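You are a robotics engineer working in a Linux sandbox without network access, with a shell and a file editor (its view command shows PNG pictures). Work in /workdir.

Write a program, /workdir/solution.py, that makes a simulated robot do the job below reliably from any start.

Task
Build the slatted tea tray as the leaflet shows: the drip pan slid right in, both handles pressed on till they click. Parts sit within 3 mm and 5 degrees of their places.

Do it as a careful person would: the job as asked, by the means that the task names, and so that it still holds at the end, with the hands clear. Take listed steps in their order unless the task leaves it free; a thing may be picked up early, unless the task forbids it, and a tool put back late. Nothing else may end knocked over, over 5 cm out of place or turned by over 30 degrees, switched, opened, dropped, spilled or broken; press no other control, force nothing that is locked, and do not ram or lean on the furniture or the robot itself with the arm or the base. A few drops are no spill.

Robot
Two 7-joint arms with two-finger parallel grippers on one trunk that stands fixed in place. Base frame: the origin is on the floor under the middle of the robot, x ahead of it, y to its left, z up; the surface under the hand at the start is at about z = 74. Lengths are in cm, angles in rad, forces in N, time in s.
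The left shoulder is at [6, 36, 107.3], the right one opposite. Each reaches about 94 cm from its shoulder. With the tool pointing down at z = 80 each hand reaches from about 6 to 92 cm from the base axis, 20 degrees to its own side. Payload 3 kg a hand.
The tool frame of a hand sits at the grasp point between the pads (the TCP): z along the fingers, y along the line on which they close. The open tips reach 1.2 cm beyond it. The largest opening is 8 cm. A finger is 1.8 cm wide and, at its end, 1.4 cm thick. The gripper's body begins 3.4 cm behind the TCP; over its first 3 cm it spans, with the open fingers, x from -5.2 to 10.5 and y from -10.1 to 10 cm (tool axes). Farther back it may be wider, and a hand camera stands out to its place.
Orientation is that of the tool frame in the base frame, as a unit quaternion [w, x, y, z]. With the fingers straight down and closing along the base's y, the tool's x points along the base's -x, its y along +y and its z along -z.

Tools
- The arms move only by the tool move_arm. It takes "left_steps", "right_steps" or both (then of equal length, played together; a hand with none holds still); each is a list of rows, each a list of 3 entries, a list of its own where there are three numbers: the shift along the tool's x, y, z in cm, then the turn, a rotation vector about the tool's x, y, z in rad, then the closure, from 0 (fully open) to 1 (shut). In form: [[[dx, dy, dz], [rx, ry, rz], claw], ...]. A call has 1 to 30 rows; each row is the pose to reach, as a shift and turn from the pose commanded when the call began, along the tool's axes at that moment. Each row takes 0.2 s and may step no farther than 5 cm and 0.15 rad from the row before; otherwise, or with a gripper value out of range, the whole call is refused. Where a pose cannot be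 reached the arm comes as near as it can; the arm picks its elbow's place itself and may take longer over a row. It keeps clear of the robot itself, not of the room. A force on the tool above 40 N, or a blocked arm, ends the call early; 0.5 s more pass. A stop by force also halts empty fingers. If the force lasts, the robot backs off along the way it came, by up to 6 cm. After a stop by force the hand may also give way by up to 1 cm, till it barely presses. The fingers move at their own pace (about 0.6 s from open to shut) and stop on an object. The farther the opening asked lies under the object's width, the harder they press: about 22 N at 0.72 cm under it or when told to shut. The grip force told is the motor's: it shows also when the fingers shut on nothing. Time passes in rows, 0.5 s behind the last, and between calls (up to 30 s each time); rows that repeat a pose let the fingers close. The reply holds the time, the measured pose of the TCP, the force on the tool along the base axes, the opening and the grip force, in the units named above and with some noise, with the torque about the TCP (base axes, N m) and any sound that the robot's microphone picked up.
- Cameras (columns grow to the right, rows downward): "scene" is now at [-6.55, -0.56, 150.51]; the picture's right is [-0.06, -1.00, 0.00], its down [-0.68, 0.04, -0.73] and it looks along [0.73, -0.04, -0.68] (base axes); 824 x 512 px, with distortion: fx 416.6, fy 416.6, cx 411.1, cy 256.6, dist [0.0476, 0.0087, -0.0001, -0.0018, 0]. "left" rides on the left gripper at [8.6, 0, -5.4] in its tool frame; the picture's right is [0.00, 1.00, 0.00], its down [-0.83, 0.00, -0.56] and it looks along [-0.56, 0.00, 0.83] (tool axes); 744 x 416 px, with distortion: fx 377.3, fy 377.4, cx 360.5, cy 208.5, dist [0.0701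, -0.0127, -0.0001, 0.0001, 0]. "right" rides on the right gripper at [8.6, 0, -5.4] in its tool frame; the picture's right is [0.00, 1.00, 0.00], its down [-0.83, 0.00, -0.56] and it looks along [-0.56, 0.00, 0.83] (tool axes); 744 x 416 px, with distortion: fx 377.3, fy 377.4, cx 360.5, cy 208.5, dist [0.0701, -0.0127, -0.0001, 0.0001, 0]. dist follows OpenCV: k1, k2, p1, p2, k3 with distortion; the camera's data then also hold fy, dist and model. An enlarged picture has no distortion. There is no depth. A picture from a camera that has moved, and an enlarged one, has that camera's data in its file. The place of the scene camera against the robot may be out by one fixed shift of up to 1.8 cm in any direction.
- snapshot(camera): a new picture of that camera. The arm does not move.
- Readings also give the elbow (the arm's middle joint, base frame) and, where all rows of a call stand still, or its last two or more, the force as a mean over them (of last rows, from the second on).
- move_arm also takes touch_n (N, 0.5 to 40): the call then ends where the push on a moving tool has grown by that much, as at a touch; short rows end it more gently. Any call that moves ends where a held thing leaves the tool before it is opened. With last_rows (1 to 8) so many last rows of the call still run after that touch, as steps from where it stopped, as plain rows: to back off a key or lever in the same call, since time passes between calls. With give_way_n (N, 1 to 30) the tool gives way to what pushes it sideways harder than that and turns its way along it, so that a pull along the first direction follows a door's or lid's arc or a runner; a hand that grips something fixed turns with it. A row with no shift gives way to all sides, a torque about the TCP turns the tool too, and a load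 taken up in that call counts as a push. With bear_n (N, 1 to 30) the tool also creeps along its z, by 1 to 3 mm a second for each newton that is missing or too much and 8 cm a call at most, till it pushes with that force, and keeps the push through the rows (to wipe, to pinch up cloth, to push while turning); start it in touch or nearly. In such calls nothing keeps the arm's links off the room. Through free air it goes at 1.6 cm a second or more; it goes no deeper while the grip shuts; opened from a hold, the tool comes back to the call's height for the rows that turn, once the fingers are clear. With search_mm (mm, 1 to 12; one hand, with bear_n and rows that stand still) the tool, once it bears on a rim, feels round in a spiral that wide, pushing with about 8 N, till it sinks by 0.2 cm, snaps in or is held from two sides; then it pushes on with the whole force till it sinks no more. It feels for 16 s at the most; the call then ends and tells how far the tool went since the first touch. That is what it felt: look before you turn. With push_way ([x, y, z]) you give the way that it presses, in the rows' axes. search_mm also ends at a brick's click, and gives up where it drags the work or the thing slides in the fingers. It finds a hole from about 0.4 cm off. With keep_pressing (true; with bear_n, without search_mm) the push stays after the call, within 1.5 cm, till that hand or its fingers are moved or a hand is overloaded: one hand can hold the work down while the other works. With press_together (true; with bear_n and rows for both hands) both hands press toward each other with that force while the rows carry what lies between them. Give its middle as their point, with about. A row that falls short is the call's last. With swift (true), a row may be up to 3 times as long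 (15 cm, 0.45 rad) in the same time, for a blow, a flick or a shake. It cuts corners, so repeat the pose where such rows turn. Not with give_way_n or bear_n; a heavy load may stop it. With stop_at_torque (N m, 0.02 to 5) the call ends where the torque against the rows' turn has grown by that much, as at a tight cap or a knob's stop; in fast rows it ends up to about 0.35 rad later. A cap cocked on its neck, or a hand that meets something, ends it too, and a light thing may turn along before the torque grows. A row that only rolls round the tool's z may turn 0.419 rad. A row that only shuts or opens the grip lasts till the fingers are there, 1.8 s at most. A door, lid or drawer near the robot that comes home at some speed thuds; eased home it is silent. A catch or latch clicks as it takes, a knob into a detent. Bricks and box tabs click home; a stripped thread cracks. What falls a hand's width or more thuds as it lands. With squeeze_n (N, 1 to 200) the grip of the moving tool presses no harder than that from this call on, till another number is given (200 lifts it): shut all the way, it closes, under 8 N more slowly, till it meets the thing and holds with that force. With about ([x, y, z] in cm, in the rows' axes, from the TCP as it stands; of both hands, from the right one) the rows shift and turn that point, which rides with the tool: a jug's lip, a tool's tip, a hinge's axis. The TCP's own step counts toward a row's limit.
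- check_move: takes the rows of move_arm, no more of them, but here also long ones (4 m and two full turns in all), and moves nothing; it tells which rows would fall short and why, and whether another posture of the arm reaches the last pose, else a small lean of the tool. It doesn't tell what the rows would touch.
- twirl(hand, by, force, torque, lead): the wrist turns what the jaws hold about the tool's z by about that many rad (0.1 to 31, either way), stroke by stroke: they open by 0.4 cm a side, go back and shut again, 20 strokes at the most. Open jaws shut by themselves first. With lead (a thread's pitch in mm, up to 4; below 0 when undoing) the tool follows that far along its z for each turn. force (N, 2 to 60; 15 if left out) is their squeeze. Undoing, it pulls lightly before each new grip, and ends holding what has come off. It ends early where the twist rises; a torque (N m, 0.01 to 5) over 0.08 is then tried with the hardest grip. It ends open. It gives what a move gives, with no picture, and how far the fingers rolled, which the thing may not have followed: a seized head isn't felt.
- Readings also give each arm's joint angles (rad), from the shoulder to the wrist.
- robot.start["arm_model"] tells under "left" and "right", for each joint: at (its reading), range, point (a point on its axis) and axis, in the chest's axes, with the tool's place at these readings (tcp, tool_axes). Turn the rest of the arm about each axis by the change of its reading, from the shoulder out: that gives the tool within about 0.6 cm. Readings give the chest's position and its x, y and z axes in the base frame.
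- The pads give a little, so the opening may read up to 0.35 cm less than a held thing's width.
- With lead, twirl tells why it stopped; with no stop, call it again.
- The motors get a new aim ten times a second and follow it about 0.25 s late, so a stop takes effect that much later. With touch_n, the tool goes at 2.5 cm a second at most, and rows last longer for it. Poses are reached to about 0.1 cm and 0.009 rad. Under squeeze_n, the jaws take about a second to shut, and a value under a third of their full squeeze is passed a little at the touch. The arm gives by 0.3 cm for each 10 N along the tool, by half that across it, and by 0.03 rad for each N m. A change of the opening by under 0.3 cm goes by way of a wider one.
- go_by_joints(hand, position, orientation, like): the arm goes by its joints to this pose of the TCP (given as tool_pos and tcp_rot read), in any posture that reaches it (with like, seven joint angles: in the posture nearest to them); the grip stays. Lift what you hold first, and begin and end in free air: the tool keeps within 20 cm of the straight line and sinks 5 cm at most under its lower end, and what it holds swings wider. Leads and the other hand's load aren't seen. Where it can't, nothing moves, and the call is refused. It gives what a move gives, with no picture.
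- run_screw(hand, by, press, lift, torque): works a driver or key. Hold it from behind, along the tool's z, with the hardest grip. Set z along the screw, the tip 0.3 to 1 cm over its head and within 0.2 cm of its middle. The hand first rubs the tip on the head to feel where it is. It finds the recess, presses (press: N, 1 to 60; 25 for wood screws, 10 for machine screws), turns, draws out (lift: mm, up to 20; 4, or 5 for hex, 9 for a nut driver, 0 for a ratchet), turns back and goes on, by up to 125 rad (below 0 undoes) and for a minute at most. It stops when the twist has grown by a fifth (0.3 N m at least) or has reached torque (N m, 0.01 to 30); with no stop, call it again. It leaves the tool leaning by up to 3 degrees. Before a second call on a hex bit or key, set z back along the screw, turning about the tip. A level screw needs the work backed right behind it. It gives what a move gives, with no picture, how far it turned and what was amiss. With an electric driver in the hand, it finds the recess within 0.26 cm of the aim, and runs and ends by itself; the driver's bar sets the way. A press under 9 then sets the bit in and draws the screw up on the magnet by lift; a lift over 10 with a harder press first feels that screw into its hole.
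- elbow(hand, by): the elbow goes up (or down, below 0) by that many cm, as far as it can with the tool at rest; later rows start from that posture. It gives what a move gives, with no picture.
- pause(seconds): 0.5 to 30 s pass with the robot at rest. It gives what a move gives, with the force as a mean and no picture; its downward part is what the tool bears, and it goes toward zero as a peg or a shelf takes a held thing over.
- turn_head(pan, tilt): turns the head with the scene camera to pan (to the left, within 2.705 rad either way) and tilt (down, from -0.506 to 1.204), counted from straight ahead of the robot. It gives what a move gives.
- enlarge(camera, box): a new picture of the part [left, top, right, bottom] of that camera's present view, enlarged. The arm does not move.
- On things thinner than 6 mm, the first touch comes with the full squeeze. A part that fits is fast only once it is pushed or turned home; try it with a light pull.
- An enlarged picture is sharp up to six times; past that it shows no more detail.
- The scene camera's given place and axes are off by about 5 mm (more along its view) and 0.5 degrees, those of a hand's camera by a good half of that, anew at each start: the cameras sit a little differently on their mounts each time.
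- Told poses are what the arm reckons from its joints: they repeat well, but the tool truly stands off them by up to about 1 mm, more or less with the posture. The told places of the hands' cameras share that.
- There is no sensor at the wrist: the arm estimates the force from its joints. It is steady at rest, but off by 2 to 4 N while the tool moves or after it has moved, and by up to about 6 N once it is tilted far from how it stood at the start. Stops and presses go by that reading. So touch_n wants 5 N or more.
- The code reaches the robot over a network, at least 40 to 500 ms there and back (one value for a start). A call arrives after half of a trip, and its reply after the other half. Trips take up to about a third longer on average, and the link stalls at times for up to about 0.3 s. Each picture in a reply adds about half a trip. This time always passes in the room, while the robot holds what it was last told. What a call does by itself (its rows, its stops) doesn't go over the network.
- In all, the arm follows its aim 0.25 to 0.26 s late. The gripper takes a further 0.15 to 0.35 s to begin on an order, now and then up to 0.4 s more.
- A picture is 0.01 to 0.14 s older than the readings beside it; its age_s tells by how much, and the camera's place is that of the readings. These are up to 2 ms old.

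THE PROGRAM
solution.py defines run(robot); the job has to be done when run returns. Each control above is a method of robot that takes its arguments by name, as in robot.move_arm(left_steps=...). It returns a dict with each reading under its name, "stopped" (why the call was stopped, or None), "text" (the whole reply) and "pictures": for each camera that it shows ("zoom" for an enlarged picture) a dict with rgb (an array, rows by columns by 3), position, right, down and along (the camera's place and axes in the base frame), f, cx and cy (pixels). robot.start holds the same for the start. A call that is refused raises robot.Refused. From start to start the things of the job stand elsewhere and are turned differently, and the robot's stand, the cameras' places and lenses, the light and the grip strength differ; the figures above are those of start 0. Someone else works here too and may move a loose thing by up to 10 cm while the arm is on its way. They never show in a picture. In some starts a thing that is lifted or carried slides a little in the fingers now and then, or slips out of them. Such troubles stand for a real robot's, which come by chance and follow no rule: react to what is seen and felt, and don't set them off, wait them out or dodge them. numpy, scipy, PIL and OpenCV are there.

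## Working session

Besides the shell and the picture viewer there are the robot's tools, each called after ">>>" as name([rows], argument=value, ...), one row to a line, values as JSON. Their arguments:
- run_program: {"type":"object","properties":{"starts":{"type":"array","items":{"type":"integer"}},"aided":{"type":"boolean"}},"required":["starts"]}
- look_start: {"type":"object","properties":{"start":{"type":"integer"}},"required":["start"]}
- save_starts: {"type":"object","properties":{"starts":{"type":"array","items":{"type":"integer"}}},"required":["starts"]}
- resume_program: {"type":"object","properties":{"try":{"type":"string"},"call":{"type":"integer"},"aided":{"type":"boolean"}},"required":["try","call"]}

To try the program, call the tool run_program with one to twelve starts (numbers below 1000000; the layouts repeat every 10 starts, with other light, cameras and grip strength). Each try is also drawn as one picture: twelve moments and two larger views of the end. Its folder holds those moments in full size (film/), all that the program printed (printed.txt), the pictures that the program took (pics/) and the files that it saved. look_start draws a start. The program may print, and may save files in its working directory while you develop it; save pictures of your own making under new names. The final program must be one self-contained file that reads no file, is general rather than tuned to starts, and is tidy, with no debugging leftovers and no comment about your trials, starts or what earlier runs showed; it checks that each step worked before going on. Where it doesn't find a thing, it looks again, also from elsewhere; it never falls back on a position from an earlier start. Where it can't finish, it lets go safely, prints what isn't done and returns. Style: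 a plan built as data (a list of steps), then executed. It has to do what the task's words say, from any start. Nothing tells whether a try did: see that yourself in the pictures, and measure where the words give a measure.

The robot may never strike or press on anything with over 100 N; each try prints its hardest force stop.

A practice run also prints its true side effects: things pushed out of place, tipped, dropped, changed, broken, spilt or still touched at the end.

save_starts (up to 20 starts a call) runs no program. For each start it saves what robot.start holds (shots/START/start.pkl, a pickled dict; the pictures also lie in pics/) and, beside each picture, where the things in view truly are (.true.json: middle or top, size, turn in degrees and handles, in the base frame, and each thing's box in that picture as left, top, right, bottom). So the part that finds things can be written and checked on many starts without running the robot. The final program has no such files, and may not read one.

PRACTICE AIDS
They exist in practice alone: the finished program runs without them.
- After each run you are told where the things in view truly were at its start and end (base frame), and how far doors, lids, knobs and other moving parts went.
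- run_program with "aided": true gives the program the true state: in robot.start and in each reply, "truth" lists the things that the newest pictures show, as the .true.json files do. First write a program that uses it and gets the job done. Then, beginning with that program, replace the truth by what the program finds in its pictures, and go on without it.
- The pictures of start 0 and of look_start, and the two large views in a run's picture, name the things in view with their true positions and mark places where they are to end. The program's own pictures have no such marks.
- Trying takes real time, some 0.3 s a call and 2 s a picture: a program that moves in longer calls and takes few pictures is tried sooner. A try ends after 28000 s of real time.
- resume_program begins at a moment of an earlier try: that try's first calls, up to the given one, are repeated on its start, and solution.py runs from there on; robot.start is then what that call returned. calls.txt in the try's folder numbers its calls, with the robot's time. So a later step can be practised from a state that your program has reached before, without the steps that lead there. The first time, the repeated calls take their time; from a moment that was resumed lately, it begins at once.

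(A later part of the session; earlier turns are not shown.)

```bash
cd /workdir && cat src/b_vision.py
```

```text
# ---------------------------------------------------------------- seeing

HUES = {"pale": (39, 70), "frame": (-10, 38), "dark": (-15, 20)}


def ramp(value, low, high):
    return np.clip((value - low) / (high - low), 0.0, 1.0)


class View:
    """One picture, with its camera's pose and maps of where it shows each kind of wood."""

    def __init__(self, picture, mount=np.eye(4), shift=np.zeros(3), white=None, fingers=()):
        self.told = np.eye(4)
        axes = np.stack([picture["right"], picture["down"], picture["along"]], axis=1)
        self.told[:3, :3], self.told[:3, 3] = Rotation.from_matrix(axes).as_matrix(), picture["position"]
        self.pose, self.fingers = rigid(*shift) @ self.told @ mount, fingers
        self.focal, self.centre = picture["f"], np.array([picture["cx"], picture["cy"]])
        self.lens = picture.get("dist", (0.0, 0.0))
        self.size = np.array(picture["rgb"].shape[1::-1])
        rgb = picture["rgb"].astype(np.float32)
        self.light = cv2.GaussianBlur(np.log(rgb + 12), (0, 0), 0.8)
        smooth = np.log(cv2.GaussianBlur(rgb, (0, 0), 0.9) + 14)
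        self.tint = np.dstack([smooth[..., 0] - smooth[..., 1], smooth[..., 1] - smooth[..., 2]])
        self.white = self._table_tint() if white is None else white
        a, b = (self.tint - self.white).transpose(2, 0, 1)
        self.vivid, hue = np.hypot(a, b), np.degrees(np.arctan2(b, a))
        self.wood = {name: (ramp(self.vivid, 0.11, 0.22) * ramp(hue, low - 4, low + 4)
                            * ramp(hue, high + 4, high - 4)).astype(np.float32)
                     for name, (low, high) in HUES.items()}

    def _table_tint(self):
        """The table top is grey, so its tint is the camera's colour cast."""
        x, y = np.mgrid[57:92:1.0, -45:20:1.0]
        spots = self.pixels(np.c_[x.ravel(), y.ravel(), np.full(x.size, 74.0)])
        u, v = spots[self.shows(spots)].astype(int).T
        tints = self.tint[v, u]
        greyer = tints[tints.sum(1) <= np.percentile(tints.sum(1), 70)]
        return np.median(greyer, axis=0)

    def project(self, points):
        """Pixels of points that are given in the camera's axes."""
        flat = points[:, :2] / np.maximum(points[:, 2:], 0.5)
        square = np.minimum((flat ** 2).sum(1, keepdims=True), 2.5)
        return flat * (1 + self.lens[0] * square + self.lens[1] * square ** 2) * self.focal + self.centre

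    def pixels(self, points):
        return self.project(carry(inv(self.pose), points))

    def shows(self, pixels, margin=3):
        return ((pixels > margin) & (pixels < self.size - 1 - margin)).all(1)

    @staticmethod
    def read(image, pixels):
        pixels = pixels.astype(np.float32)
        return cv2.remap(image, pixels[..., 0], pixels[..., 1], cv2.INTER_LINEAR,
                         borderMode=cv2.BORDER_REPLICATE)

    def silhouette(self, part, grow=0):
        """Where the picture would show the part's wood."""
        mask = np.zeros(self.size[::-1], np.uint8)
        for block in part.shape.coloured:
            spots = self.pixels(carry(part.pose, corners(block)))
            cv2.fillConvexPoly(mask, cv2.convexHull(np.round(spots).astype(np.int32)), 1)
        return cv2.dilate(mask, np.ones((2 * grow + 1,) * 2, np.uint8))


class Edges:
    """The edge points of a shape that a view shows, and what the picture holds across each."""

    def __init__(self, view, shape, in_camera, blockers):
        eye = inv(in_camera)[:3, 3]
        points = carry(in_camera, shape.points)
        seen = np.flatnonzero(view.shows(view.project(points)) & (points[:, 2] > 1.0))
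        lifted = shape.points[seen] + 0.12 * shape.outward[seen]
        clear = ~crosses(shape.boxes, lifted, eye)
        for pose, boxes in [*blockers, *view.fingers]:
            into = inv(pose) @ view.pose @ in_camera
            clear &= ~crosses(boxes, carry(into, lifted), carry(into, [eye])[0])
        self.view, self.colour, seen = view, shape.colour, seen[clear]
        self.points, along = shape.points[seen], shape.along[seen]
        self.pixels = self.at(in_camera)
        step = view.project(carry(in_camera, self.points + 0.01 * along)) - self.pixels
        self.tangent = step / (np.linalg.norm(step, axis=1, keepdims=True) + 1e-9)
        self.normal = self.tangent @ [[0.0, 1.0], [-1.0, 0.0]]
        self.cm_per_pixel = points[seen, 2] / view.focal
        across = np.cross(along, self.points - eye)
        across /= np.linalg.norm(across, axis=1, keepdims=True) + 1e-9
        shift = view.project(carry(in_camera, self.points + 0.01 * across)) - self.pixels
        across *= np.sign((shift * self.normal).sum(1))[:, None]
        before, after = (crosses(shape.coloured, self.points + s * across, eye, -9.0) for s in (-0.15, 0.15))
        self.side = after.astype(float) - before

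    def __len__(self):
        return len(self.points)

    def at(self, in_camera):
        return self.view.project(carry(in_camera, self.points))

    def offsets(self, in_camera):
        """How far across its edge each point lies, in pixels, with the shape at another pose."""
        return ((self.at(in_camera) - self.pixels) * self.normal).sum(1)

    def _lines(self, image, steps):
        line = self.pixels[:, None] + self.normal[:, None] * steps[:, None]
        return sum(self.view.read(image, line + s * self.tangent[:, None]) for s in (-1.5, 0.0, 1.5)) / 3

    def contrast(self, reach):
        """Edge strength across each point at half-pixel steps, from -reach to reach."""
        line = self._lines(self.view.light, np.arange(-2 * reach - 1, 2 * reach + 2) / 2)
        change = line[:, 2:] - line[:, :-2]
        grey = change.mean(2)
        return np.sqrt(grey ** 2 + 4 * ((change - grey[..., None]) ** 2).sum(2))

    def border(self, reach, width=2):
        """How well the wood's colour ends across each point of the outline, at the same steps."""
        line = self._lines(self.view.wood[self.colour], np.arange(-2 * (reach + width), 2 * (reach + width) + 1) / 2)
        return (line[:, 4 * width:] - line[:, :-4 * width]) * self.side[:, None]

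    def nearest(self, reach):
        """The offset of the likeliest picture edge within reach of each point, and its weight."""
        strength = self.contrast(reach + 1)
        steps = np.arange(-2 * reach - 1, 2 * reach + 2) / 2
        left, mid, right = strength[:, :-2], strength[:, 1:-1], strength[:, 2:]
        peaks = (mid >= left) & (mid > right)
        best = np.argmax(peaks * mid * np.exp(-0.5 * (steps / reach) ** 2), axis=1)
        left, mid, right, found = (a[np.arange(len(best)), best] for a in (left, mid, right, peaks))
        offset = steps[best] + 0.25 * (left - right) / np.minimum(left - 2 * mid + right, -1e-6)
        return offset * found, found * ramp(mid, 0.015, 0.08)


def nudge(axis, amount):
    return rigid(*(amount * np.eye(6)[axis]))


def search(view, shape, pose, spans, blockers=()):
    """The pose, within spans {axis: size} of the given one, whose edges suit the picture best."""
    axes, sizes = list(spans), np.array(list(spans.values()), float)
    grid = np.array(list(itertools.product(np.linspace(-1, 1, 9), repeat=len(axes))))
    for _ in range(4):
        in_camera = inv(view.pose) @ pose
        edges = Edges(view, shape, in_camera, blockers)
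        if len(edges) < 12:
            break
        slopes = np.array([edges.offsets(in_camera @ nudge(a, s / 20)) * 20 for a, s in zip(axes, sizes)])
        pitch = np.percentile(np.abs(slopes).sum(0), 70) / 4
        reach = int(min(np.abs(slopes).sum(0).max(), 110)) + 2
        merit = 0.6 * ramp(edges.contrast(reach), 0.015, 0.09) + edges.border(reach, int(max(2, pitch / 2)))
        merit = ndimage.gaussian_filter1d(ndimage.maximum_filter1d(merit, int(pitch) + 1), 0.6 * pitch + 0.5)
        index = np.clip(np.round(2 * (grid @ slopes + reach)).astype(int), 0, 4 * reach)
        best = grid[np.argmax(merit[np.arange(len(edges)), index].mean(1) - 0.004 * (grid ** 2).sum(1))]
        pose = pose @ rigid(*(np.eye(6)[axes].T @ (best * sizes)))
        if pitch < 2.0:
            break
        sizes = sizes / 2.5
    return pose


def adjust(views, shape, in_camera, spreads, blockers=(), reaches=(4, 3, 2, 2), guess=0.0):
    """Fit numbers v, each expected within its spread of 0, so that in_camera(view, v) suits the views."""
    spreads = np.asarray(spreads, float)
    values = np.zeros(len(spreads)) + guess
    for reach in reaches:
        slopes, misses, weights, scales = [], [], [], []
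        for view in views:
            edges = Edges(view, shape, in_camera(view, values), blockers)
            if len(edges) < 12:
                continue
            offset, weight = edges.nearest(reach)
            rows = [edges.offsets(in_camera(view, values + 0.02 * s)) / 0.02 for s in np.diag(spreads)]
            slopes.append(np.array(rows).T)
            misses.append(offset)
            weights.append(weight * 25 / max(weight.sum(), 50))
            scales.append(np.hypot(0.6, 0.012 / edges.cm_per_pixel))
        if not slopes:
            break
        slope, miss, weight, scale = (np.concatenate(a) for a in (slopes, misses, weights, scales))
        change = np.zeros(len(spreads))
        for _ in range(4):
            trust = weight / (scale ** 2 + (miss - slope @ change) ** 2 * 2 / reach)
            change = np.linalg.solve((slope.T * trust) @ slope + np.eye(len(spreads)),
                                     (slope.T * trust) @ miss - values / spreads)
        values = values + change * spreads
    return values


def refine(view, shape, pose, spreads, blockers=(), reaches=(4, 3, 2, 2)):
    """The pose fitted to the picture's edges along the axes in spreads {axis: expected error}."""
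    basis = np.eye(6)[list(spreads)].T
    values = adjust([view], shape, lambda v, x: inv(v.pose) @ pose @ rigid(*(basis @ x)),
                    list(spreads.values()), blockers, reaches)
    return pose @ rigid(*(basis @ values))


@dataclass
class Likeness:
    """How well a picture bears a pose out; each share runs from 0 to 1."""
    edges: float = 0.0
    outline: float = 0.0
    ends: float = 0.0
    count: int = 0

    @property
    def score(self):
        return (self.edges + self.outline + self.ends) / 3


def likeness(view, shape, pose, blockers=()):
    edges = Edges(view, shape, inv(view.pose) @ pose, blockers)
    if len(edges) < 12:
        return Likeness()
    offset, weight = edges.nearest(3)
    close = weight * (np.abs(offset) < np.hypot(1.2, 0.05 / edges.cm_per_pixel))
    border, rim = edges.border(0, 3)[:, 0], edges.side != 0
    tip = shape.coloured[:, 1, X].max() - 0.12
    ends = [border[rim & (s * edges.points[:, X] > tip)] for s in (-1, 1)]
    ends = [end.mean() for end in ends if len(end) > 2]
    outline = border[rim].mean() if rim.any() else 0.0
    return Likeness(close.mean(), outline, min(ends, default=outline), len(edges))


def fit_lying(view, part, within, blockers=(), turn=8.0):
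    """A part fitted to a picture as it lies level, near where it is taken to be."""
    pose = search(view, part.shape, part.pose, {X: within, Y: within, YAW: turn}, blockers)
    pose = refine(view, part.shape, pose, {X: 0.5, Y: 0.5, YAW: 3.0}, blockers)
    return part.at(pose), likeness(view, part.shape, pose, blockers)


def fit_held(view, shape, pose):
    """A part fitted to a picture as it sits in the fingers, in which it may have slid or turned."""
    spreads = {X: 0.3, Y: 0.1, Z: 0.15, ROLL: 1.0, PITCH: 1.5, YAW: 0.7}
    best, merit = pose, 0.0
    for x, pitch in itertools.product((0.0, -0.45, 0.45, -0.9, 0.9), (0.0, -5.0, 5.0, -10.0, 10.0)):
        toll = 0.05 * abs(x) + 0.006 * abs(pitch)
        if merit < 0.95 - toll:
            fit = refine(view, shape, pose @ tilted((0, 0, 1.2), pitch=pitch) @ rigid(x=x), spreads,
                         reaches=(14, 9, 5, 3, 2))
            best, merit = max((best, merit), (fit, likeness(view, shape, fit).edges - toll), key=lambda pair: pair[1])
    return best, merit


def calibrate(views, frame):
    """How a hand camera truly sits, and where the frame stands, from views of the frame from several sides."""
    marks, spreads = corners(frame.shape.body), np.array([0.4] * 6 + [0.6, 0.6, 1.0])
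    seen = [view.pixels(carry(fit_lying(view, frame, 2.0, turn=3.0)[0].pose, marks)) for view in views]

    def placed(v):
        return frame.pose @ rigid(v[6], v[7], yaw=v[8])

    def in_camera(view, v):
        return inv(view.told @ rigid(*v[:6])) @ placed(v)

    def misses(v):
        pixels = [view.project(carry(in_camera(view, v), marks)) for view in views]
        return np.r_[v / spreads, np.subtract(pixels, seen).ravel() / 6]

    guess = optimize.least_squares(misses, np.zeros(9), loss="soft_l1").x
    values = adjust(views, frame.shape, in_camera, spreads, reaches=(8, 6, 4, 3, 2, 2), guess=guess)
    return rigid(*values[:6]), frame.at(placed(values))


class Ground:
    """The table seen from straight above, as maps over a grid of the base's x and y."""
    STEP, LOW, HIGH = 0.25, np.array([46.0, -66.0]), np.array([104.0, 46.0])

    def __init__(self, view, level):
        self.view, self.level = view, level
        self.x, self.y = np.mgrid[self.LOW[0]:self.HIGH[0]:self.STEP, self.LOW[1]:self.HIGH[1]:self.STEP]

    def flat(self, image, height=0.0):
        """A map of an image of the view, for what lies at that height over the table."""
        spots = self.view.pixels(np.c_[self.x.ravel(), self.y.ravel(), np.full(self.x.size, self.level + height)])
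        return self.view.read(image, spots.reshape(*self.x.shape, 2)) * self.view.shows(spots).reshape(self.x.shape)

    def cells(self, outline):
        mask = np.zeros(self.x.shape, np.uint8)
        cv2.fillConvexPoly(mask, np.round((outline - self.LOW) / self.STEP).astype(np.int32)[:, ::-1], 1)
        return mask > 0

    def under(self, cells, points):
        """What a map holds under each point."""
        index = np.round((points[..., :2] - self.LOW) / self.STEP).astype(int)
        return cells[index[..., 0].clip(0, cells.shape[0] - 1), index[..., 1].clip(0, cells.shape[1] - 1)]

    def top_and_leaflet(self, parts):
        """The table top, which is plain grey, and the bright card that stands on it."""
        grey = self.flat(self.view.light.mean(2))
        plain = (self.flat(cv2.GaussianBlur(self.view.vivid, (0, 0), 1.0)) < 0.11) & (grey > 0)
        grey -= np.median(grey[plain])
        trend = np.stack([np.ones_like(grey), self.x, self.y], axis=-1)
        covered = np.any([self.cells(part.outline(4.0)) for part in parts if "slat" not in part.kind], axis=0)
        for _ in range(2):
            patch = ndimage.binary_opening(plain & (np.abs(grey) < 0.2), iterations=2)
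            patch &= largest(patch | covered)
            grey = grey - trend @ np.linalg.lstsq(trend[patch], grey[patch], rcond=None)[0]
        top = self.cells(hull(np.c_[self.x[patch], self.y[patch]]))
        card = ndimage.binary_opening((grey > 0.19) & ndimage.binary_erosion(top, iterations=8) & ~covered, iterations=2)
        return top, self.cells(hull(np.c_[self.x[card], self.y[card]])) if card.sum() > 400 else card

    def _stamp(self, shape, pose, height):
        """Weights for a map: positive where the shape would show, negative beside it and off its ends."""
        half, eye = int((np.abs(shape.coloured[..., :2]).max() * 1.25 + 4) / self.STEP), self.view.pose[:3, 3]
        inside = np.zeros((2 * half + 1,) * 2, np.uint8)
        for k in np.argsort(-np.linalg.norm(carry(pose, shape.boxes.mean(1)) - eye, axis=1)):
            rays = carry(pose, corners(shape.boxes[k])) - eye
            spots = (eye + rays * (self.level + height - eye[Z]) / rays[:, 2:] - pose[:3, 3])[:, 1::-1]
            spots = np.round(spots / self.STEP + half).astype(np.int32)
            cv2.fillConvexPoly(inside, cv2.convexHull(spots), int(k < len(shape.coloured)))
        gap = cv2.distanceTransform(1 - inside, cv2.DIST_L2, 3) * self.STEP
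        along = np.abs(np.tensordot(pose[:2, 0], np.mgrid[-half:half + 1, -half:half + 1] * self.STEP, 1))
        ring, ends = (gap > 0.5) & (gap < 1.2), along > shape.coloured[..., X].max() + 0.4
        zones = (1.0, inside), (-0.5, ring & ~ends), (-0.5, ring & ends)
        return sum(weight * zone / max(zone.sum(), 1) for weight, zone in zones).astype(np.float32)

    def matches(self, image, shape, count, near):
        """Poses at which the image shows the shape as it would look near that place, best first."""
        height = shape.coloured[..., Z].mean()
        filled, yaws = self.flat(image, height), np.arange(0.0, shape.period, 6.0)
        stamps = (self._stamp(shape, rigid(*near, self.level, yaw=yaw), height) for yaw in yaws)
        merits = [cv2.filter2D(filled, -1, stamp, borderType=cv2.BORDER_CONSTANT) for stamp in stamps]
        merit, turn = np.max(merits, axis=0), np.argmax(merits, axis=0)
        peaks = np.argwhere((merit == ndimage.maximum_filter(merit, 11)) & (merit > 0.42))
        peaks = sorted(map(tuple, peaks), key=lambda cell: -merit[cell])[:count]
        return [rigid(self.x[cell], self.y[cell], self.level, yaw=yaws[turn[cell]]) for cell in peaks]


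def largest(mask):
    labels, _ = ndimage.label(mask)
    return mask & (labels == np.argmax(np.bincount(labels.ravel(), mask.ravel())))


def either_way(view, part, within, blockers=()):
    """Fit a part that is not symmetric both ways round, and keep the way that suits better."""
    fits = [fit_lying(view, part.at(part.pose @ rigid(yaw=yaw)), within, blockers) for yaw in (0, 180)]
    return max(fits, key=lambda fit: fit[1].score)


def any_side_up(view, part, blockers=()):
    """Fit a part on whichever of its faces it lies."""
    fits = [fit_lying(view, part, 1.0, blockers, turn=5.0)]
    if ROLLS[part.kind]:
        fits += [either_way(view, Part(part.kind, part.pose, roll), 2.0, blockers) for roll in (0, *ROLLS[part.kind])]
    return max(fits, key=lambda fit: fit[1].edges + fit[1].outline + 0.1 * (fit[0].roll == part.roll))


def guess_frame(ground):
    """Rough poses of the frame, each good to within a half turn."""
    image, shape = ground.view.wood["frame"], SHAPES["frame"]
    places = [pose[:2, 3] for pose in ground.matches(image, shape, 1, (78.0, -12.0))]
    return [pose for place in places for pose in ground.matches(image, shape, 2, place)]


def slot_side(views, frame):
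    """The frame, or the frame turned by half: as the views show the table through its slot, or not."""
    ways, vote = [frame, Part("frame", frame.pose @ rigid(yaw=180))], 0.0
    for view in views:
        shown = [view.silhouette(way).astype(float) for way in ways]
        vote += ((shown[0] - shown[1]) * (view.wood["frame"] - 0.5)).sum()
    return ways[int(vote < 0)]


def find_loose(ground, wanted, known, near=(72.0, -10.0)):
    """The parts in wanted {kind: count} that lie on the table, apart from those known."""
    view, blockers, found = ground.view, [part.solid() for part in known], []
    taken = sum((view.silhouette(part, 1) for part in known), np.zeros(view.size[::-1])) > 0
    wanted, long = wanted.copy(), sorted(wanted.keys() - {"handle"})
    # A handle looks much like the end of a slat, so the long parts are accounted for first.
    for kinds, roll in itertools.product((long, ["handle"]), (0, 90, 180)):
        models = [Part(kind, None, roll) for kind in kinds if wanted[kind] and roll in (0, *ROLLS[kind])]
        fits = [(either_way if model.shape.period > 180 else fit_lying)(view, model.at(pose), 1.2, blockers)
                for model in models
                for pose in ground.matches(view.wood[model.shape.colour] * ~taken, model.shape,
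                                           2 * wanted[model.kind] + 4, near)]
        for part, like in sorted(fits, key=lambda fit: -fit[1].score):
            own = view.silhouette(part) > 0
            clear = part.kind == "pan" or not any(part.overlaps(other) for other in known)
            if wanted[part.kind] and clear and like.score > 0.55 and taken[own].mean() < 0.4:
                found.append(part)
                wanted[part.kind] -= 1
                taken |= own
    return found
```

```bash
cd /workdir && cat src/c_arms.py
```

```text
# ---------------------------------------------------------------- the arms
# A hand's pose has its origin at the TCP, z up the fingers and y along the line on which they
# close; its camera rides on the -x side.

TOOL = np.diag([-1.0, 1.0, -1.0, 1.0])
TIP, WIDEST, TRAVEL_HEIGHT = 1.2, 8.0, 13.0


class Trouble(Exception):
    """Something did not go as it should, so the step has to be looked at afresh."""


def hand_boxes(opening):
    """The two fingers, which thicken toward their roots, and last the gripper's body."""
    fingers = [box(-0.95, 0.95, s * opening / 2, s * (opening / 2 + thick), low, high)
               for s in (-1, 1) for thick, low, high in ((1.4, -TIP, 0.8), (1.8, 0.8, 2.0), (2.6, 2.0, 3.4))]
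    return np.array([*fingers, box(-10.5, 5.2, -10.1, 10.1, 3.4, 6.4)])


@functools.lru_cache
def hand_points(opening):
    return np.concatenate([underside(block, 0.9) for block in hand_boxes(opening)])


class Link:
    """The robot, with its latest readings and the count of snap fits that were heard to take and hold."""

    def __init__(self, robot):
        self.robot, self.readings, self.clicks = robot, dict(robot.start), 0

    def call(self, control, **arguments):
        try:
            reply = getattr(self.robot, control)(**arguments)
        except self.robot.Refused as refusal:
            raise Trouble(f"{control} was refused: {refusal}") from refusal
        self.readings.update(reply)
        heard = str(reply.get("heard"))
        self.clicks += heard.count("snap") - heard.count("pop")
        return reply


class Arm:
    SPAN = 71.9                 # from shoulder to wrist, stretched out
    WRIST = 20.7, 8.8           # the wrist lies so far up the hand, and so far in toward the shoulder
    TWIST = -105.0, 190.0       # how far the hand turns from pointing outward
    RESTING = [0.0, -0.38, 0.0, 2.09, 0.0, 1.43, 0.0]
    ELBOW_OUT = [0.11, 0.38, 0.08, 2.03, -0.04, 0.74, 0.21]
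    ELBOW_IN = [0.75, 0.45, -0.59, 2.02, 0.35, 0.77, -0.05]

    def __init__(self, link, side, posture):
        self.link, self.side, self.posture = link, side, posture
        self.outer = 1 if side == "left" else -1
        self.shoulder = np.array([6.0, 36.0 * self.outer, link.readings["chest position"][Z]])
        self.ready = rigid(65.0, 25.0 * self.outer, 96.0)
        self.resting, self.claw, self.held_width = False, 0.0, None
        self.mount, self.white = np.eye(4), None
        self.door = -50.0           # how far to the right the hand may go
        self.aim = self.pose        # the commanded pose, from which the rows count

    def reading(self, name):
        return self.link.readings[f"{self.side}_{name}"]

    @property
    def pose(self):
        tool = rigid(*self.reading("tool_pos"))
        tool[:3, :3] = Rotation.from_quat(np.roll(self.reading("tcp_rot"), -1)).as_matrix()
        return tool @ TOOL

    @property
    def width(self):
        return self.reading("gripper_width")

    # -- what it can reach; these take one pose or a stack of them

    def outward(self, poses):
        way = (poses[..., :3, 3] - self.shoulder) * (1, 1, 0)
        return way / np.linalg.norm(way, axis=-1, keepdims=True)

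    def bearing(self, poses):
        way = self.outward(poses)
        return np.degrees(np.arctan2(way[..., Y], way[..., X]))

    def twist(self, poses):
        middle = np.mean(self.TWIST)
        return wrap(self.outer * (self.bearing(poses) - heading(poses)) - middle) + middle

    def slack(self, poses):
        """By how much the arm could stretch farther."""
        up = poses[..., :3, 2]
        way = poses[..., :3, 3] + self.WRIST[0] * up - self.shoulder
        along = (way * up).sum(-1)
        return self.SPAN - np.hypot(along, np.sqrt((way ** 2).sum(-1) - along ** 2) - self.WRIST[1])

    def clears_door(self, poses):
        """Far to the right the elbow nears the open door, the more so the farther the hand is turned."""
        return poses[..., Y, 3] > self.door + 0.03 * np.maximum(self.twist(poses), 0.0)

    def manages(self, poses, slack=0.8):
        twist, leans_back = self.twist(poses), (poses[..., :3, 2] * self.outward(poses)).sum(-1)
        return ((self.slack(poses) > slack) & (twist > self.TWIST[0]) & (twist < self.TWIST[1])
                & (leans_back < 0.2) & self.clears_door(poses))

    def within_reach(self, pose, slack=0.6):
        return rigid(*(1.05 * min(0.0, self.slack(pose) - slack) * self.outward(pose))) @ pose

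    # -- moving

    def line(self, start, goal, pace=4.0, pivot=np.eye(4), bow=0.0):
        """Poses from start to goal, one a row: the pivot goes straight, or bows toward the robot."""
        first, last = (numbers(pose @ pivot) for pose in (start, goal))
        last[YAW] = first[YAW] + (self.bearing(goal) - self.bearing(start)
                                  - self.outer * (self.twist(goal) - self.twist(start)))
        turns = np.abs(last - first)[ROLL:].sum() / min(7.5, 3.0 + 1.5 * pace)
        rows = int(max((np.linalg.norm((last - first)[:ROLL]) + 3 * bow) / pace, turns)) + 1
        way = np.linspace(first, last, rows + 1)
        way[:, X] -= bow * np.sin(np.linspace(0, np.pi, rows + 1))
        return [self.within_reach(rigid(*values) @ inv(pivot), 0.2) for values in way[1:]]

    def play(self, poses, **options):
        """Go through the poses; tells why the arm was stopped, if it was."""
        for first in range(0, len(poses), 26):
            steps = [TOOL @ inv(self.aim) @ pose @ TOOL for pose in poses[first:first + 26]]
            rows = [[step[:3, 3].tolist(), Rotation.from_matrix(step[:3, :3]).as_rotvec().tolist(), self.claw]
                    for step in steps]
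            stopped = self.link.call("move_arm", **{f"{self.side}_steps": rows}, **options)["stopped"]
            goal = poses[first + len(rows) - 1]
            miss = numbers(inv(goal) @ self.pose)
            self.aim = self.pose if stopped or "bear_n" in options else goal @ rigid(*(0.3 * miss))
            if self.held_width and self.width < self.held_width - min(0.5, self.held_width / 2):
                self.held_width = None
                raise Trouble("the part slipped out of the fingers")
            if stopped:
                return stopped
        return None

    def feel(self, *goals, pace=0.5, **options):
        """Go through the goals in straight lines; tells why the arm was stopped, if it was."""
        stops = [self.aim, *goals]
        return self.play([pose for a, b in zip(stops, goals) for pose in self.line(a, b, pace)], **options)

    def move(self, *goals, pace=4.0, **options):
        self.arrive(goals[-1], self.feel(*goals, pace=pace, **options))

    def arrive(self, goal, stopped):
        miss = inv(goal) @ self.pose
        if stopped or np.linalg.norm(miss[:3, 3]) > 1.0 or Rotation.from_matrix(miss[:3, :3]).magnitude() > 0.07:
            raise Trouble(f"the {self.side} hand did not get there ({stopped or 'it fell short'})")

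    def set_opening(self, opening):
        """The fingers go to this opening with the next rows."""
        self.claw, self.held_width = float(1.0 - opening / WIDEST), None

    def open(self, opening):
        self.set_opening(opening)
        self.play([self.aim])

    def shut_on(self, width):
        self.open(0.0)
        if not max(width - 0.3, width / 2) < self.width < width + 0.08:
            raise Trouble(f"the fingers shut to {self.width:.2f} cm on what should be {width} cm wide")
        self.held_width = self.width

    def _swing(self, goal, posture):
        turn = np.roll(Rotation.from_matrix((goal @ TOOL)[:3, :3]).as_quat(), 1)
        reply = self.link.call("go_by_joints", hand=self.side, position=goal[:3, 3].tolist(),
                               orientation=turn.tolist(), like=posture)
        self.aim = self.pose if reply["stopped"] else goal
        self.arrive(goal, reply["stopped"])

    def travel(self, goal, height):
        """Take the empty hand to the goal by way of that height."""
        if self.resting:
            self._swing(self.ready, self.posture)
            self.resting = False
        ways = [raised(pose, height - pose[Z, 3]) for pose in (self.aim, goal) if pose[Z, 3] < height - 0.5]
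        self.move(*ways, goal)

    def rest(self, height):
        """Draw the hand back, out of the scene camera's way."""
        if not self.resting:
            if self.pose[Z, 3] < self.ready[Z, 3] + 2.0:
                self.travel(self.ready, height)
            self._swing(rigid(50.0, 37.0 * self.outer, 122.0), self.RESTING)
            self.resting = True

    def look(self):
        picture = self.link.call("snapshot", camera=self.side)["pictures"][self.side]
        view = View(picture, self.mount, white=self.white, fingers=[(self.pose, hand_boxes(self.width)[:-1])])
        self.white = view.white
        return view
```

```bash
cd /workdir && cat src/d_table.py
```

```text
# ---------------------------------------------------------------- where to grip and where to put things

@dataclass(eq=False)
class Grip:
    """A way to hold a part: the hand's pose in the part's axes, as it comes to it and as it holds it."""
    taking: np.ndarray
    held: np.ndarray
    width: float
    opening: float
    cost: float


def grips_at(spot, width, opening, cost=0.0, pitches=(0,), rolls=(0,)):
    """Grips with the fingertips at the spot, either way round, upright or leaning."""
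    return [Grip(spot @ rigid(yaw=yaw, pitch=pitch, roll=roll) @ rigid(z=TIP),
                 spot @ rigid(yaw=yaw, pitch=pitch) @ rigid(z=TIP),
                 width, opening, cost + abs(pitch) / 20 + abs(roll) / 15)
            for yaw in (0, 180) for pitch in pitches for roll in rolls]


def bar_grips(tips, width, offsets=(), pitches=(0,), cost=0.0):
    return [grip for x in (0.0, *offsets, *np.negative(offsets))
            for grip in grips_at(rigid(x=x, z=tips), width, 2.6, cost + abs(x) / 5, pitches, (0, -9, 9))]


PAN_SEAT = rigid(y=-8.6, z=FLOOR_TOP)
PAN_START = rigid(y=-16.6) @ PAN_SEAT
KNOB_SIDE, FRAME_TOLL = 2.2, 1.2
LEANS = 0, -10, 10, -18, 18, 26, 33
HOOKS = (0, 0), (0, -15), (90, 0), (-90, 0), (180, 26), (180, 38), (180, 48)     # a hand's yaw from outward, and pitch
PANEL_GRIPS = [grip for x in (-KNOB_SIDE, KNOB_SIDE) for grip in grips_at(rigid(x=x, z=0.6), 1.2, 2.6)]
PINCHES = [grip for x in (-KNOB_SIDE, KNOB_SIDE) for grip in grips_at(rigid(x, -8.0, 1.9), 2.4, 4.2)]
BACK_WALL, FRONT_WALL = (grips_at(rigid(y=y, z=3.25), 1.2, 3.2) for y in (7.4, -7.4))
FITTING_GRIPS = {
    "pan": [grip for grip in PANEL_GRIPS if inv(grip.held)[X, 3] < 0],
    "bearer": bar_grips(0.65, 1.3),
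    "dark slat": bar_grips(0.7, 1.3),
    "pale slat": bar_grips(0.7, 1.3),
    "handle": bar_grips(1.7, 1.4),
}
SLAT_GRIPS = bar_grips(0.7, 1.3, (2.0, 4.0, 5.5), LEANS) + bar_grips(0.95, 1.3, (2.0, 4.0, 5.5), cost=1.5)
SHIFTING_GRIPS = {
    "pan": PANEL_GRIPS + [grip for spot in (rigid(y=15.15), rigid(7.8, 6.0, yaw=90), rigid(-7.8, 6.0, yaw=90))
                          for grip in grips_at(raised(spot, 0.45), 0.3, 2.4, 1.0)],
    "bearer": bar_grips(0.65, 1.3, (2.8, 5.6), LEANS) + bar_grips(1.0, 1.3, (2.8, 5.6), cost=1.5),
    "dark slat": SLAT_GRIPS,
    "pale slat": SLAT_GRIPS,
    "handle": bar_grips(1.7, 1.4, (), LEANS),
}


@functools.cache
def shifting_grips(kind, roll):
    if not roll:
        return SHIFTING_GRIPS[kind]
    shape = SHAPES[kind].rolled(roll)
    if kind == "handle":
        near, far = shape.coloured[0, :, Y]
        return grips_at(rigid(y=(near + far) / 2, z=0.3), far - near, far - near + 0.7, pitches=(0, -18, 18))
    width = np.ptp(shape.bounds[:, Y])
    return [grip for x in (0.0, -2.8, 2.8, -5.5, 5.5)
            for grip in grips_at(rigid(x=x, z=0.5), width, width + 1.1, 0.5 * (abs(x) < 5), LEANS)]


@dataclass
class Move:
    """One part carried from where it lies to a new place on the table."""
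    part: Part
    goal: np.ndarray
    arm: Arm = None
    grip: Grip = None
    cost: float = np.inf


class Table:
    """What lies where, as last seen."""

    def __init__(self, ground, top, leaflet, frame, fitted, loose):
        self.ground, self.top, self.leaflet = ground, top, ndimage.binary_dilation(leaflet, iterations=9)
        self.frame, self.fitted, self.loose = frame, fitted, loose
        self.front = np.median(ground.x[top.argmax(0), 0][top.any(0)])
        self._heights = {}

    def heights(self, without=None):
        """A map of the z that a hand has to stay above, were that part not there."""
        if without not in self._heights:
            gone = [without, *(self.fitted if without is self.frame else ())]
            card = 2.5 * ndimage.distance_transform_edt(self.leaflet) * self.ground.STEP
            heights = self.ground.level + card - 40.0 * (self.ground.x < self.front - 0.7)
            for part in (part for part in [self.frame, *self.fitted, *self.loose] if part not in gone):
                for block in part.shape.boxes:
                    points = carry(part.pose, corners(block + [[-0.25, -0.25, 0], [0.25, 0.25, 0]]))
                    heights = np.maximum(heights, points[:, Z].max() * self.ground.cells(hull(points)))
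            self._heights[without] = heights
        return self._heights[without]

    def clearance(self, points, without=None):
        return (points[..., Z] - self.ground.under(self.heights(without), points)).min(-1)

    def has_room(self, hands, opening, part=None):
        return self.clearance(carry(hands, hand_points(opening)), part) > 0.15

    def usable(self, arm, part, grips):
        """The grips by which the arm can take the part as it lies, best first."""
        hands = ((grip, part.pose @ grip.taking) for grip in sorted(grips, key=lambda grip: grip.cost))
        return [grip for grip, hand in hands if arm.manages(hand) and self.has_room(hand, grip.opening, part)]

    def places(self, step, turn, x=None):
        """Poses all over the part of the table that the hands reach."""
        x, y, yaw = np.mgrid[x or slice(55, 86, step), -52:30:step, 0:360:turn].reshape(3, -1)
        poses = np.tile(np.eye(4), (len(x), 1, 1))
        poses[:, :3, :3] = Rotation.from_euler("z", yaw[:, None], degrees=True).as_matrix()
        poses[:, :3, 3] = np.c_[x, y, np.full(len(x), self.ground.level)]
        return poses

    def gaps(self, part, keep_free=None):
        """A map of how far the nearest other thing is."""
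        taken = (self.heights(part) > self.ground.level) | (False if keep_free is None else keep_free)
        return ndimage.distance_transform_edt(~taken) * self.ground.STEP

    def best_move(self, part, goals, costs, arms, grips):
        """The cheapest way to take the part to one of the goals with one grip."""
        best, order = Move(part, None), np.argsort(costs)
        goals, costs = goals[order], costs[order]
        for arm in arms:
            for grip in self.usable(arm, part, grips):
                hands = goals[costs + grip.cost < best.cost] @ grip.held
                body = carry(hands, corners(hand_boxes(0.0)[-1]))
                managed = np.flatnonzero(arm.manages(hands, 1.2) & (self.clearance(body, part) > 0))[:300]
                for k in managed[self.has_room(hands[managed], grip.opening, part)][:1]:
                    best = Move(part, goals[k], arm, grip, costs[k] + grip.cost)
        return best

    def quarter_turn(self, part, arm):
        """A move that rolls a tipped part back by a quarter turn. The hand ends level, so beyond the table's edge."""
        after = Part(part.kind, None, part.roll - 90).shape
        places = self.places(1.5, 15.0, slice(self.front + 2.0, self.front + 6.1, 0.5))
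        gap = self.ground.under(self.gaps(part), carry(places, underside(after.bounds, 1.5))).min(1)
        goals = raised(places, 0.25) @ rigid(roll=12.0) @ after.upright @ inv(part.shape.upright)
        facing = -(goals[:, :3, Z] * arm.outward(goals)).sum(1)
        costs = (0.6 * np.maximum(3.0 - gap, 0) - 0.4 * np.minimum(places[:, X, 3] - self.front, 4.0) - 2.0 * facing
                 + 0.03 * np.abs(places[:, Y, 3] + 10.0))
        fits = (gap > 1.0) & (facing > 0.4) & (np.abs(places[:, Y, 3] + 10.0) < 26.0)
        return self.best_move(part, goals[fits], costs[fits], [arm], shifting_grips(part.kind, part.roll))

    def hooks(self, part, arms):
        """Ways to draw the part inward: an arm, its pose with the fingertips behind the near edge, and the way."""
        low, high = part.shape.body
        for (yaw, pitch), share, arm in itertools.product(HOOKS, (0.0, -0.35, 0.35), arms):
            start = (low + high)[:2] / 2 + (share * (high - low)[X], 0.0)
            spot = part.pose @ rigid(*start, max(0.45, high[Z] - 2.2) + np.sin(np.radians(abs(pitch))))
            way = np.r_[(66.0, 15.0 * arm.outer) - spot[:2, 3], 0.0]
            way /= np.linalg.norm(way)
            own = (way @ part.pose[:3, :3])[:2] + 1e-9
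            edge = np.min((np.where(own > 0, high[:2], low[:2]) - start) / own)
            hand = rigid(*(spot[:3, 3] + (edge - 3.3) * way), pitch=pitch, yaw=arm.bearing(spot) + yaw) @ rigid(z=TIP)
            if arm.manages(hand, 0.3) and self.has_room(hand, 0.0, part):
                yield arm, hand, way

    def free_place(self, part, arms, keep_free=None, grips=None):
        """A move of the part to free ground, if possible where the first of the arms can grip it for fitting."""
        gaps, inland = self.gaps(part, keep_free), ndimage.distance_transform_edt(self.top) * self.ground.STEP
        goals = self.places(1.5, 15.0)
        goals = goals[(self.ground.under(np.minimum(gaps, inland), goals[:, :3, 3]) > 2.4)
                      & ((apart(goals, part.pose) > 2.0) | (turn_between(goals, part.pose) > 20.0))]
        points = carry(goals, underside(part.shape.bounds, 1.5))
        gap, edge = (self.ground.under(cells, points).min(1) for cells in (gaps, inland))
        fits = (gap > 1.2) & (edge > 1.0)
        goals, gap, edge = goals[fits], gap[fits], edge[fits]
        handy = np.zeros(len(goals), bool)
        wanted = shifting_grips(part.kind, part.roll) if part.roll else FITTING_GRIPS[part.kind]
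        for grip in (grip for grip in wanted if not grip.cost):
            managed = arms[0].manages(goals @ grip.held, 2.2) & ~handy
            handy[managed] = self.has_room(goals[managed] @ grip.held, grip.opening + 1.0, part)
        costs = (0.02 * apart(goals, part.pose) + 0.004 * turn_between(goals, part.pose) + by_the_door(goals)
                 + 0.6 * np.maximum(3.8 - gap, 0) + 0.3 * np.maximum(4.0 - edge, 0)
                 + ~handy * (5.0 + 0.2 * np.maximum(5.0 - arms[0].slack(goals), 0)))
        return self.best_move(part, goals, costs, arms, grips or shifting_grips(part.kind, part.roll))

    def frame_site(self, arms, grips, room, costs_at):
        """Where the frame should stand: its move there, and the loose parts that lie in its room.

        room: boxes in the frame's axes that have to be free; costs_at(poses, strict) rates each
        pose for the work that is to be done there.
        """
        marks = np.zeros(self.top.shape, int)
        for bit, part in enumerate(self.loose):
            marks |= self.ground.cells(part.outline()) * (1 << bit)
        sound = ndimage.binary_erosion(self.top, iterations=8) & ~self.leaflet
        pan = sum(1 << bit for bit, part in enumerate(self.loose) if part.kind == "pan")
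        tolls = [1.5 if any(self.usable(arm, part, shifting_grips(part.kind, part.roll)) for arm in arms) else 20.0
                 for part in self.loose]

        def rate(poses, strict):
            costs = costs_at(poses, strict)
            poses, costs = poses[np.isfinite(costs)], costs[np.isfinite(costs)]
            grown = 0.8 * strict * np.array([[-1, -1, 0], [1, 1, 0]])
            under = [carry(poses, underside(block + grown, 1.2)) for block in room]
            met = [np.bitwise_or.reduce(self.ground.under(marks, points), axis=1) for points in under]
            costs = costs + np.where(self.ground.under(sound, under[0]).all(1) & (met[0] & pan == 0), 0, np.inf)
            met = np.bitwise_or.reduce(met) & ~pan
            blockers = met[:, None] >> np.arange(len(self.loose)) & 1
            return poses, costs + blockers @ tolls, blockers

        _, staying, blockers = rate(self.frame.pose[None], False)
        move = Move(self.frame, self.frame.pose, cost=min(staying, default=np.inf))
        if grips and move.cost > FRAME_TOLL:
            poses, costs, in_the_way = rate(self.places(1.5, 10.0), True)
            costs += FRAME_TOLL + 0.01 * apart(poses, self.frame.pose) + 0.002 * turn_between(poses, self.frame.pose)
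            other = self.best_move(self.frame, poses, costs, arms[:1], grips)
            if other.cost < move.cost:
                move, blockers = other, in_the_way[(poses == other.goal).all((1, 2))]
        return move, [part for row in blockers[:1] for part, met in zip(self.loose, row) if met]


def by_the_door(hands):
    """A cost for work far to the right, where the forearm comes close to the door post."""
    return 0.15 * np.maximum(-38.0 - hands[..., Y, 3], 0.0)
```

```bash
cd /workdir && sed -n 1,290p src/e_job.py
```

```text
# ---------------------------------------------------------------- the job

FRAME_ROOM = box(-11.3, 11.3, -8.7, 8.7, 0, 0)
FINGER_ROOM = box(-13.6, 13.6, -13.0, 11.0, 0, 0)
PAN_ROOM = box(-9.4, 9.4, -28.5, -8.0, 0, 0)
DOOR_MARGIN = 13.7      # how far the hands keep from the table's right end
ATTEMPTS = 7


@dataclass(eq=False)
class Step:
    name: str
    kind: str
    seat: np.ndarray        # the part's place, in the frame's axes
    method: object


class Job:
    def __init__(self, robot, plan):
        self.link, self.plan, self.done = Link(robot), plan, []
        self.right, self.left = Arm(self.link, "right", Arm.ELBOW_IN), Arm(self.link, "left", Arm.ELBOW_OUT)
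        self.arms = [self.right, self.left]
        self.level, self.scene_shift = 74.0, None
        self.frame = self.table = self.top = self.leaflet = self.zoom = None
        self.load = self.tipped = self.doubted = self.checked = None

    @property
    def pending(self):
        return [step for step in self.plan if step not in self.done]

    @property
    def fitted(self):
        return [Part(step.kind, self.frame.pose @ step.seat) for step in self.done]

    def travel(self, arm, goal):
        for other in self.arms:
            if other is not arm:
                other.rest(self.level + TRAVEL_HEIGHT)
        arm.travel(goal, self.level + TRAVEL_HEIGHT)

    # -- looking

    def scene(self, pan=-0.13):
        """The whole table, seen by the head camera with the arms out of the way."""
        for arm in self.arms:
            arm.rest(self.level + TRAVEL_HEIGHT)
        if self.zoom is None:
            self.link.call("turn_head", pan=pan, tilt=0.72)
            wide = View(self.link.call("snapshot", camera="scene")["pictures"]["scene"])
            spots = wide.pixels(corners(box(50, 104, -62, 38, self.level, self.level)))
            self.zoom = np.r_[spots.min(0).clip(0), np.minimum(spots.max(0), wide.size - 1)].astype(int).tolist()
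        picture = self.link.call("enlarge", camera="scene", box=self.zoom)["pictures"]["zoom"]
        return Ground(View(picture, shift=self.scene_shift or (0.0, 0.0, 0.0)), self.level)

    def viewpoint(self, arm, target, twist, distance):
        """A pose from which the arm's camera looks at the target."""
        yaw = arm.bearing(target) - arm.outer * twist
        aim = rigid(*target[:3, 3], yaw=yaw) @ rigid(8.6 - 0.56 * distance, 0, 0.83 * distance - 5.4)
        return arm.within_reach(aim, 2.5)

    def look_at(self, arm, target, twist, distance):
        self.travel(arm, self.viewpoint(arm, target, twist, distance))
        return arm.look()

    def find_frame(self, ground):
        """The frame as the head camera shows it, or else as the hand cameras do from high up."""
        elsewhere = (Ground(self.look_at(arm, rigid(78.0, 18.0 * arm.outer, self.level), 0.0, 42.0), self.level)
                     for arm in self.arms)
        for ground in itertools.chain([ground], elsewhere):
            fits = [either_way(ground.view, Part("frame", pose), 2.0) for pose in guess_frame(ground)]
            for frame, like in sorted(fits, key=lambda fit: -fit[1].score):
                if like.edges > 0.45:
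                    return frame
        raise Trouble("the frame is not to be seen")

    def get_bearings(self):
        """Find the frame, and learn from it the table's height and how the cameras sit."""
        ground, arm = self.scene(), self.right
        rough = self.find_frame(ground)
        views = [self.look_at(arm, raised(rough.pose, 3.0), 0.0, 30.0)]
        frame, like = either_way(views[0], rough, 3.5)
        if like.score < 0.5:
            raise Trouble("the frame is no longer where it was")
        self.level = self.touch_frame(frame)
        arm.set_opening(WIDEST)
        across = wrap(2 * (arm.twist(frame.pose) + 90.0)) / 2
        views += [self.look_at(arm, raised(frame.pose, 3.0), twist, 25.0) for twist in (-80.0, across, 80.0, 160.0)]
        frame = slot_side([ground.view, *views], frame)
        self.frame = frame = self.learn_mount(arm, views, frame.at(raised(frame.pose, self.level - frame.pose[Z, 3])))
        self.learn_mount(self.left, [self.look_at(self.left, raised(frame.pose, 3.0), twist, 28.0)
                                     for twist in (-70.0, 0.0, 70.0)], frame)
        ground = self.scene()
        rough, like = fit_lying(ground.view, frame, 2.5, turn=3.0)
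        shifted = rigid(*(frame.pose - rough.pose)[:3, 3]) @ ground.view.pose
        if like.edges < 0.45 or apart(rough.pose, frame.pose) > 2.6:
            raise Trouble("the head camera and the hand camera do not agree")
        values = adjust([ground.view], frame.shape, lambda view, v: inv(rigid(*v) @ shifted) @ frame.pose,
                        [1.5, 1.0, 1.5], reaches=(5, 4, 3, 2, 2))
        self.scene_shift = tuple(values + (shifted - ground.view.told)[:3, 3])

    @staticmethod
    def learn_mount(arm, views, frame):
        mount, frame = calibrate(views, frame)
        for view in views:
            view.pose = view.told @ mount
        if any(like.count > 200 and like.edges < 0.55 for like in (likeness(v, frame.shape, frame.pose) for v in views)):
            raise Trouble(f"the {arm.side} camera's views of the frame do not agree")
        arm.mount = mount
        return frame

    def touch_frame(self, frame):
        """The table's height, felt with the fingertips on the nearest wall of the frame."""
        arm = self.right
        spots = [frame.pose @ rigid(x, y, WALL_TOP + TIP, yaw=yaw) for x in (-6.0, 0.0, 6.0) for y in (-7.4, 7.4)
                 for yaw in (0, 180)]
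        spots += [frame.pose @ rigid(x, y, WALL_TOP + TIP, yaw=yaw) for x in (-9.9, 9.9) for y in (-6.6, 6.6)
                  for yaw in (90, 270)]
        spot = max(spots, key=lambda pose: min(arm.slack(pose), 4.0) - 0.01 * abs(arm.twist(pose)))
        height = self.tap(spot, 6.0, 1.0) if arm.manages(spot) else spot[Z, 3]
        if height is None:
            raise Trouble("the fingertips did not meet the frame")
        return height - TIP - WALL_TOP

    def tap(self, spot, force, depth):
        """Bring the shut fingertips down on a spot; gives the TCP's height where they met that force, if they did."""
        arm = self.right
        arm.set_opening(0.0)
        self.travel(arm, raised(spot, 1.6))
        height = arm.pose[Z, 3] if arm.feel(raised(spot, -depth), pace=0.15, touch_n=force) else None
        arm.move(raised(spot, 3.0))
        return height

    def locate_frame(self, view, within, extra=()):
        blockers = [*extra, *(part.solid() for part in self.fitted)]
        frame, like = fit_lying(view, self.frame, within, blockers, turn=3.0 * within)
        if like.edges < 0.55:
            raise Trouble("the frame is not where it was")
        self.frame = frame

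    def survey(self):
        """See afresh where the frame and the loose parts lie."""
        ground = self.scene()
        try:
            self.locate_frame(ground.view, 1.5)
        except Trouble:
            pose = self.find_frame(ground).pose
            self.frame = Part("frame", pose @ rigid(yaw=180 * (turn_between(pose, self.frame.pose) > 90)))
            self.locate_frame(ground.view, 2.0)
        loose = find_loose(ground, collections.Counter(step.kind for step in self.pending), [self.frame, *self.fitted])
        if self.tipped:
            loose = [self.tipped if part.kind == self.tipped.kind and apart(part.pose, self.tipped.pose) < 2.5 else part
                     for part in loose]
        if self.top is None:
            self.top, self.leaflet = ground.top_and_leaflet([self.frame, *loose])
            self.right.door = self.left.door = ground.y[self.top].min() + DOOR_MARGIN
        self.table = Table(ground, self.top, self.leaflet, self.frame, self.fitted, loose)

    def missing(self):
        """The kinds of the parts that are neither fitted nor seen on the table."""
        return collections.Counter(s.kind for s in self.pending) - collections.Counter(p.kind for p in self.table.loose)

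    # -- picking up and putting down

    def pick(self, arm, part, grip):
        """Take the part after a last look at it."""
        arm.set_opening(grip.opening)
        self.travel(arm, arm.within_reach(raised(part.pose @ grip.taking, 7.5)))
        others = [other.solid() for other in [self.frame, *self.fitted] if part.kind != "frame"]
        seen, like = any_side_up(arm.look(), part, others)
        if like.edges + like.outline < 1.2:
            raise Trouble(f"the {part.kind} is no longer where it was")
        turn = turn_between(seen.pose, part.pose)
        if turn > 90 and seen.shape.period == 180:
            seen, turn = seen.at(seen.pose @ rigid(yaw=180)), 180 - turn
        if seen.roll != part.roll or turn > 90:
            self.tipped = seen
            raise Trouble(f"the {part.kind} lies on another face than it seemed to")
        self.grasp(arm, seen, grip)
        self.load = Move(part, seen.pose, arm, grip)

    def grasp(self, arm, part, grip):
        goal = part.pose @ grip.taking
        arm.move(raised(goal, 2.6))
        arm.move(goal, pace=0.6, touch_n=10.0)
        self.load = self.tipped = None
        arm.shut_on(grip.width)

    def convey(self, arm, part, grip, goal):
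        """Carry the held part to the goal, no higher than it takes to pass over what lies on the way."""
        start, end = arm.aim, goal @ grip.held
        rise = (end - start)[Z, 3]
        points = np.r_[hand_points(2.0), carry(inv(grip.held), underside(
            part.shape.bounds + [[-0.5, -0.5, 0], [0.5, 0.5, 0]], 0.9))]
        middle, routes = inv(grip.held) @ rigid(*part.shape.bounds.mean(0)), []
        for bow, pivot in itertools.product((0.0, 4.0, 8.0, 12.0), (middle, np.eye(4))):
            way = np.array([start, *arm.line(start, raised(end, -rise), 2.0, pivot, bow)])
            lifts = ndimage.maximum_filter1d(1.2 - self.table.clearance(carry(way, points), part), 3).clip(min(rise, 0))
            lifts[-1] = max(lifts[-1], rise)
            routes.append((lifts.max() + 0.4 * bow + 50.0 * (1 - arm.clears_door(way).mean()), way, lifts))
        _, way, lifts = min(routes, key=lambda route: route[0])
        rows = np.arange(len(way))
        way = [raised(pose, lift) for pose, lift in zip(way, (lifts - 2.0 * np.abs(rows[:, None] - rows)).max(1))]
        arm.arrive(end, arm.play(arm.line(start, way[0], 1.2) + way[1:] + arm.line(way[-1], end, 1.2)))

    def put_down(self, move, drop=1.0):
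        """Carry the held part to its place, lower it by drop, and draw the fingers off it."""
        arm, goal = move.arm, move.goal @ move.grip.held
        self.convey(arm, move.part, move.grip, raised(move.goal, drop))
        arm.feel(goal, pace=0.3, touch_n=10.0)
        arm.open(move.grip.opening)

    def shift(self, move):
        print(f"moving the {move.part.kind} with the {move.arm.side} hand")
        self.pick(move.arm, move.part, move.grip)
        self.put_down(move)
        if move.part.kind == "frame":
            self.frame = Part("frame", move.goal)
        self.survey()

    def set_upright(self, move):
        print(f"rolling the {move.part.kind} back")
        arm = move.arm
        self.pick(arm, move.part, move.grip)
        self.put_down(move, 11.0)
        arm.move(rigid(*(4.0 * arm.aim[:2, Z])) @ arm.aim, pace=0.6)
        arm.travel(arm.ready, arm.ready[Z, 3])
        self.survey()

    def let_go(self):
        """Put back what is held, or else lower it where it is, and lift the hands clear."""
        for arm in self.arms:
            if arm.held_width and self.load:
                move, self.load = self.load, None
                with contextlib.suppress(Trouble):
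                    self.put_down(move)
                if arm.held_width:
                    arm.feel(raised(arm.aim, self.level + 2.0 - arm.aim[Z, 3]), touch_n=8.0)
            if not arm.resting:
                arm.open(min(arm.width + 0.8, WIDEST))
                arm.feel(arm.aim @ rigid(z=4.0), pace=1.0)

    def rake(self, parts):
        """Draw a part that no grip can take inward, with the fingertips behind its near edge."""
        for part in parts:
            for arm, hook, way in self.table.hooks(part, self.arms):
                print(f"drawing the {part.kind} nearer with the {arm.side} hand")
                arm.set_opening(0.0)
                self.travel(arm, arm.within_reach(raised(hook, 4.0)))
                arm.feel(hook, pace=0.3, touch_n=6.0)
                arm.feel(rigid(*(7.5 * way)) @ arm.aim, pace=0.6, touch_n=15.0)
                arm.feel(rigid(*(-0.6 * way)) @ arm.aim @ rigid(z=2.5), pace=1.0)
                return self.survey()
        raise Trouble(f"the {parts[0].kind} cannot be moved from where it lies")

    def set_aside(self, parts, keep_free=None):
        """Take whichever of the parts is easiest to move to free ground."""
        move = min((self.table.free_place(part, self.arms, keep_free) for part in parts), key=lambda move: move.cost)
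        if move.grip:
            self.shift(move)
        else:
            self.rake(parts)

    def fetch(self, kind):
        """A part of this kind that lies upright and handy for the right hand, and the grips for it."""
        for _ in range(6):
            parts = sorted((part for part in self.table.loose if part.kind == kind),
                           key=lambda part: apart(part.pose, self.frame.pose))
            if not parts:
                raise Trouble(f"no {kind} is to be seen")
            for part in (part for part in parts if not part.roll):
                if grips := self.table.usable(self.right, part, FITTING_GRIPS[kind]):
                    return part, grips
            turns = [self.table.quarter_turn(part, self.right) for part in parts if part.roll]
            if turns and (turn := min(turns, key=lambda move: move.cost)).grip:
                self.set_upright(turn)
            elif any(part.kind == "handle" and part.roll == 180 for part in parts):
                self.rake([part for part in parts if part.roll == 180])
            else:
                self.set_aside(parts)
        raise Trouble(f"no {kind} could be brought within reach")

    def stand_frame(self, room, costs_at):
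        """Bring the frame to where the next work on it can be done, and clear its room."""
        for _ in range(8):
            grips = {0: BACK_WALL + FRONT_WALL, 1: BACK_WALL + PINCHES}.get(len(self.done), [])
            move, blockers = self.table.frame_site(self.arms, grips, room, costs_at)
            if blockers:
                outlines = (hull(carry(move.goal, corners(block))) for block in room)
```

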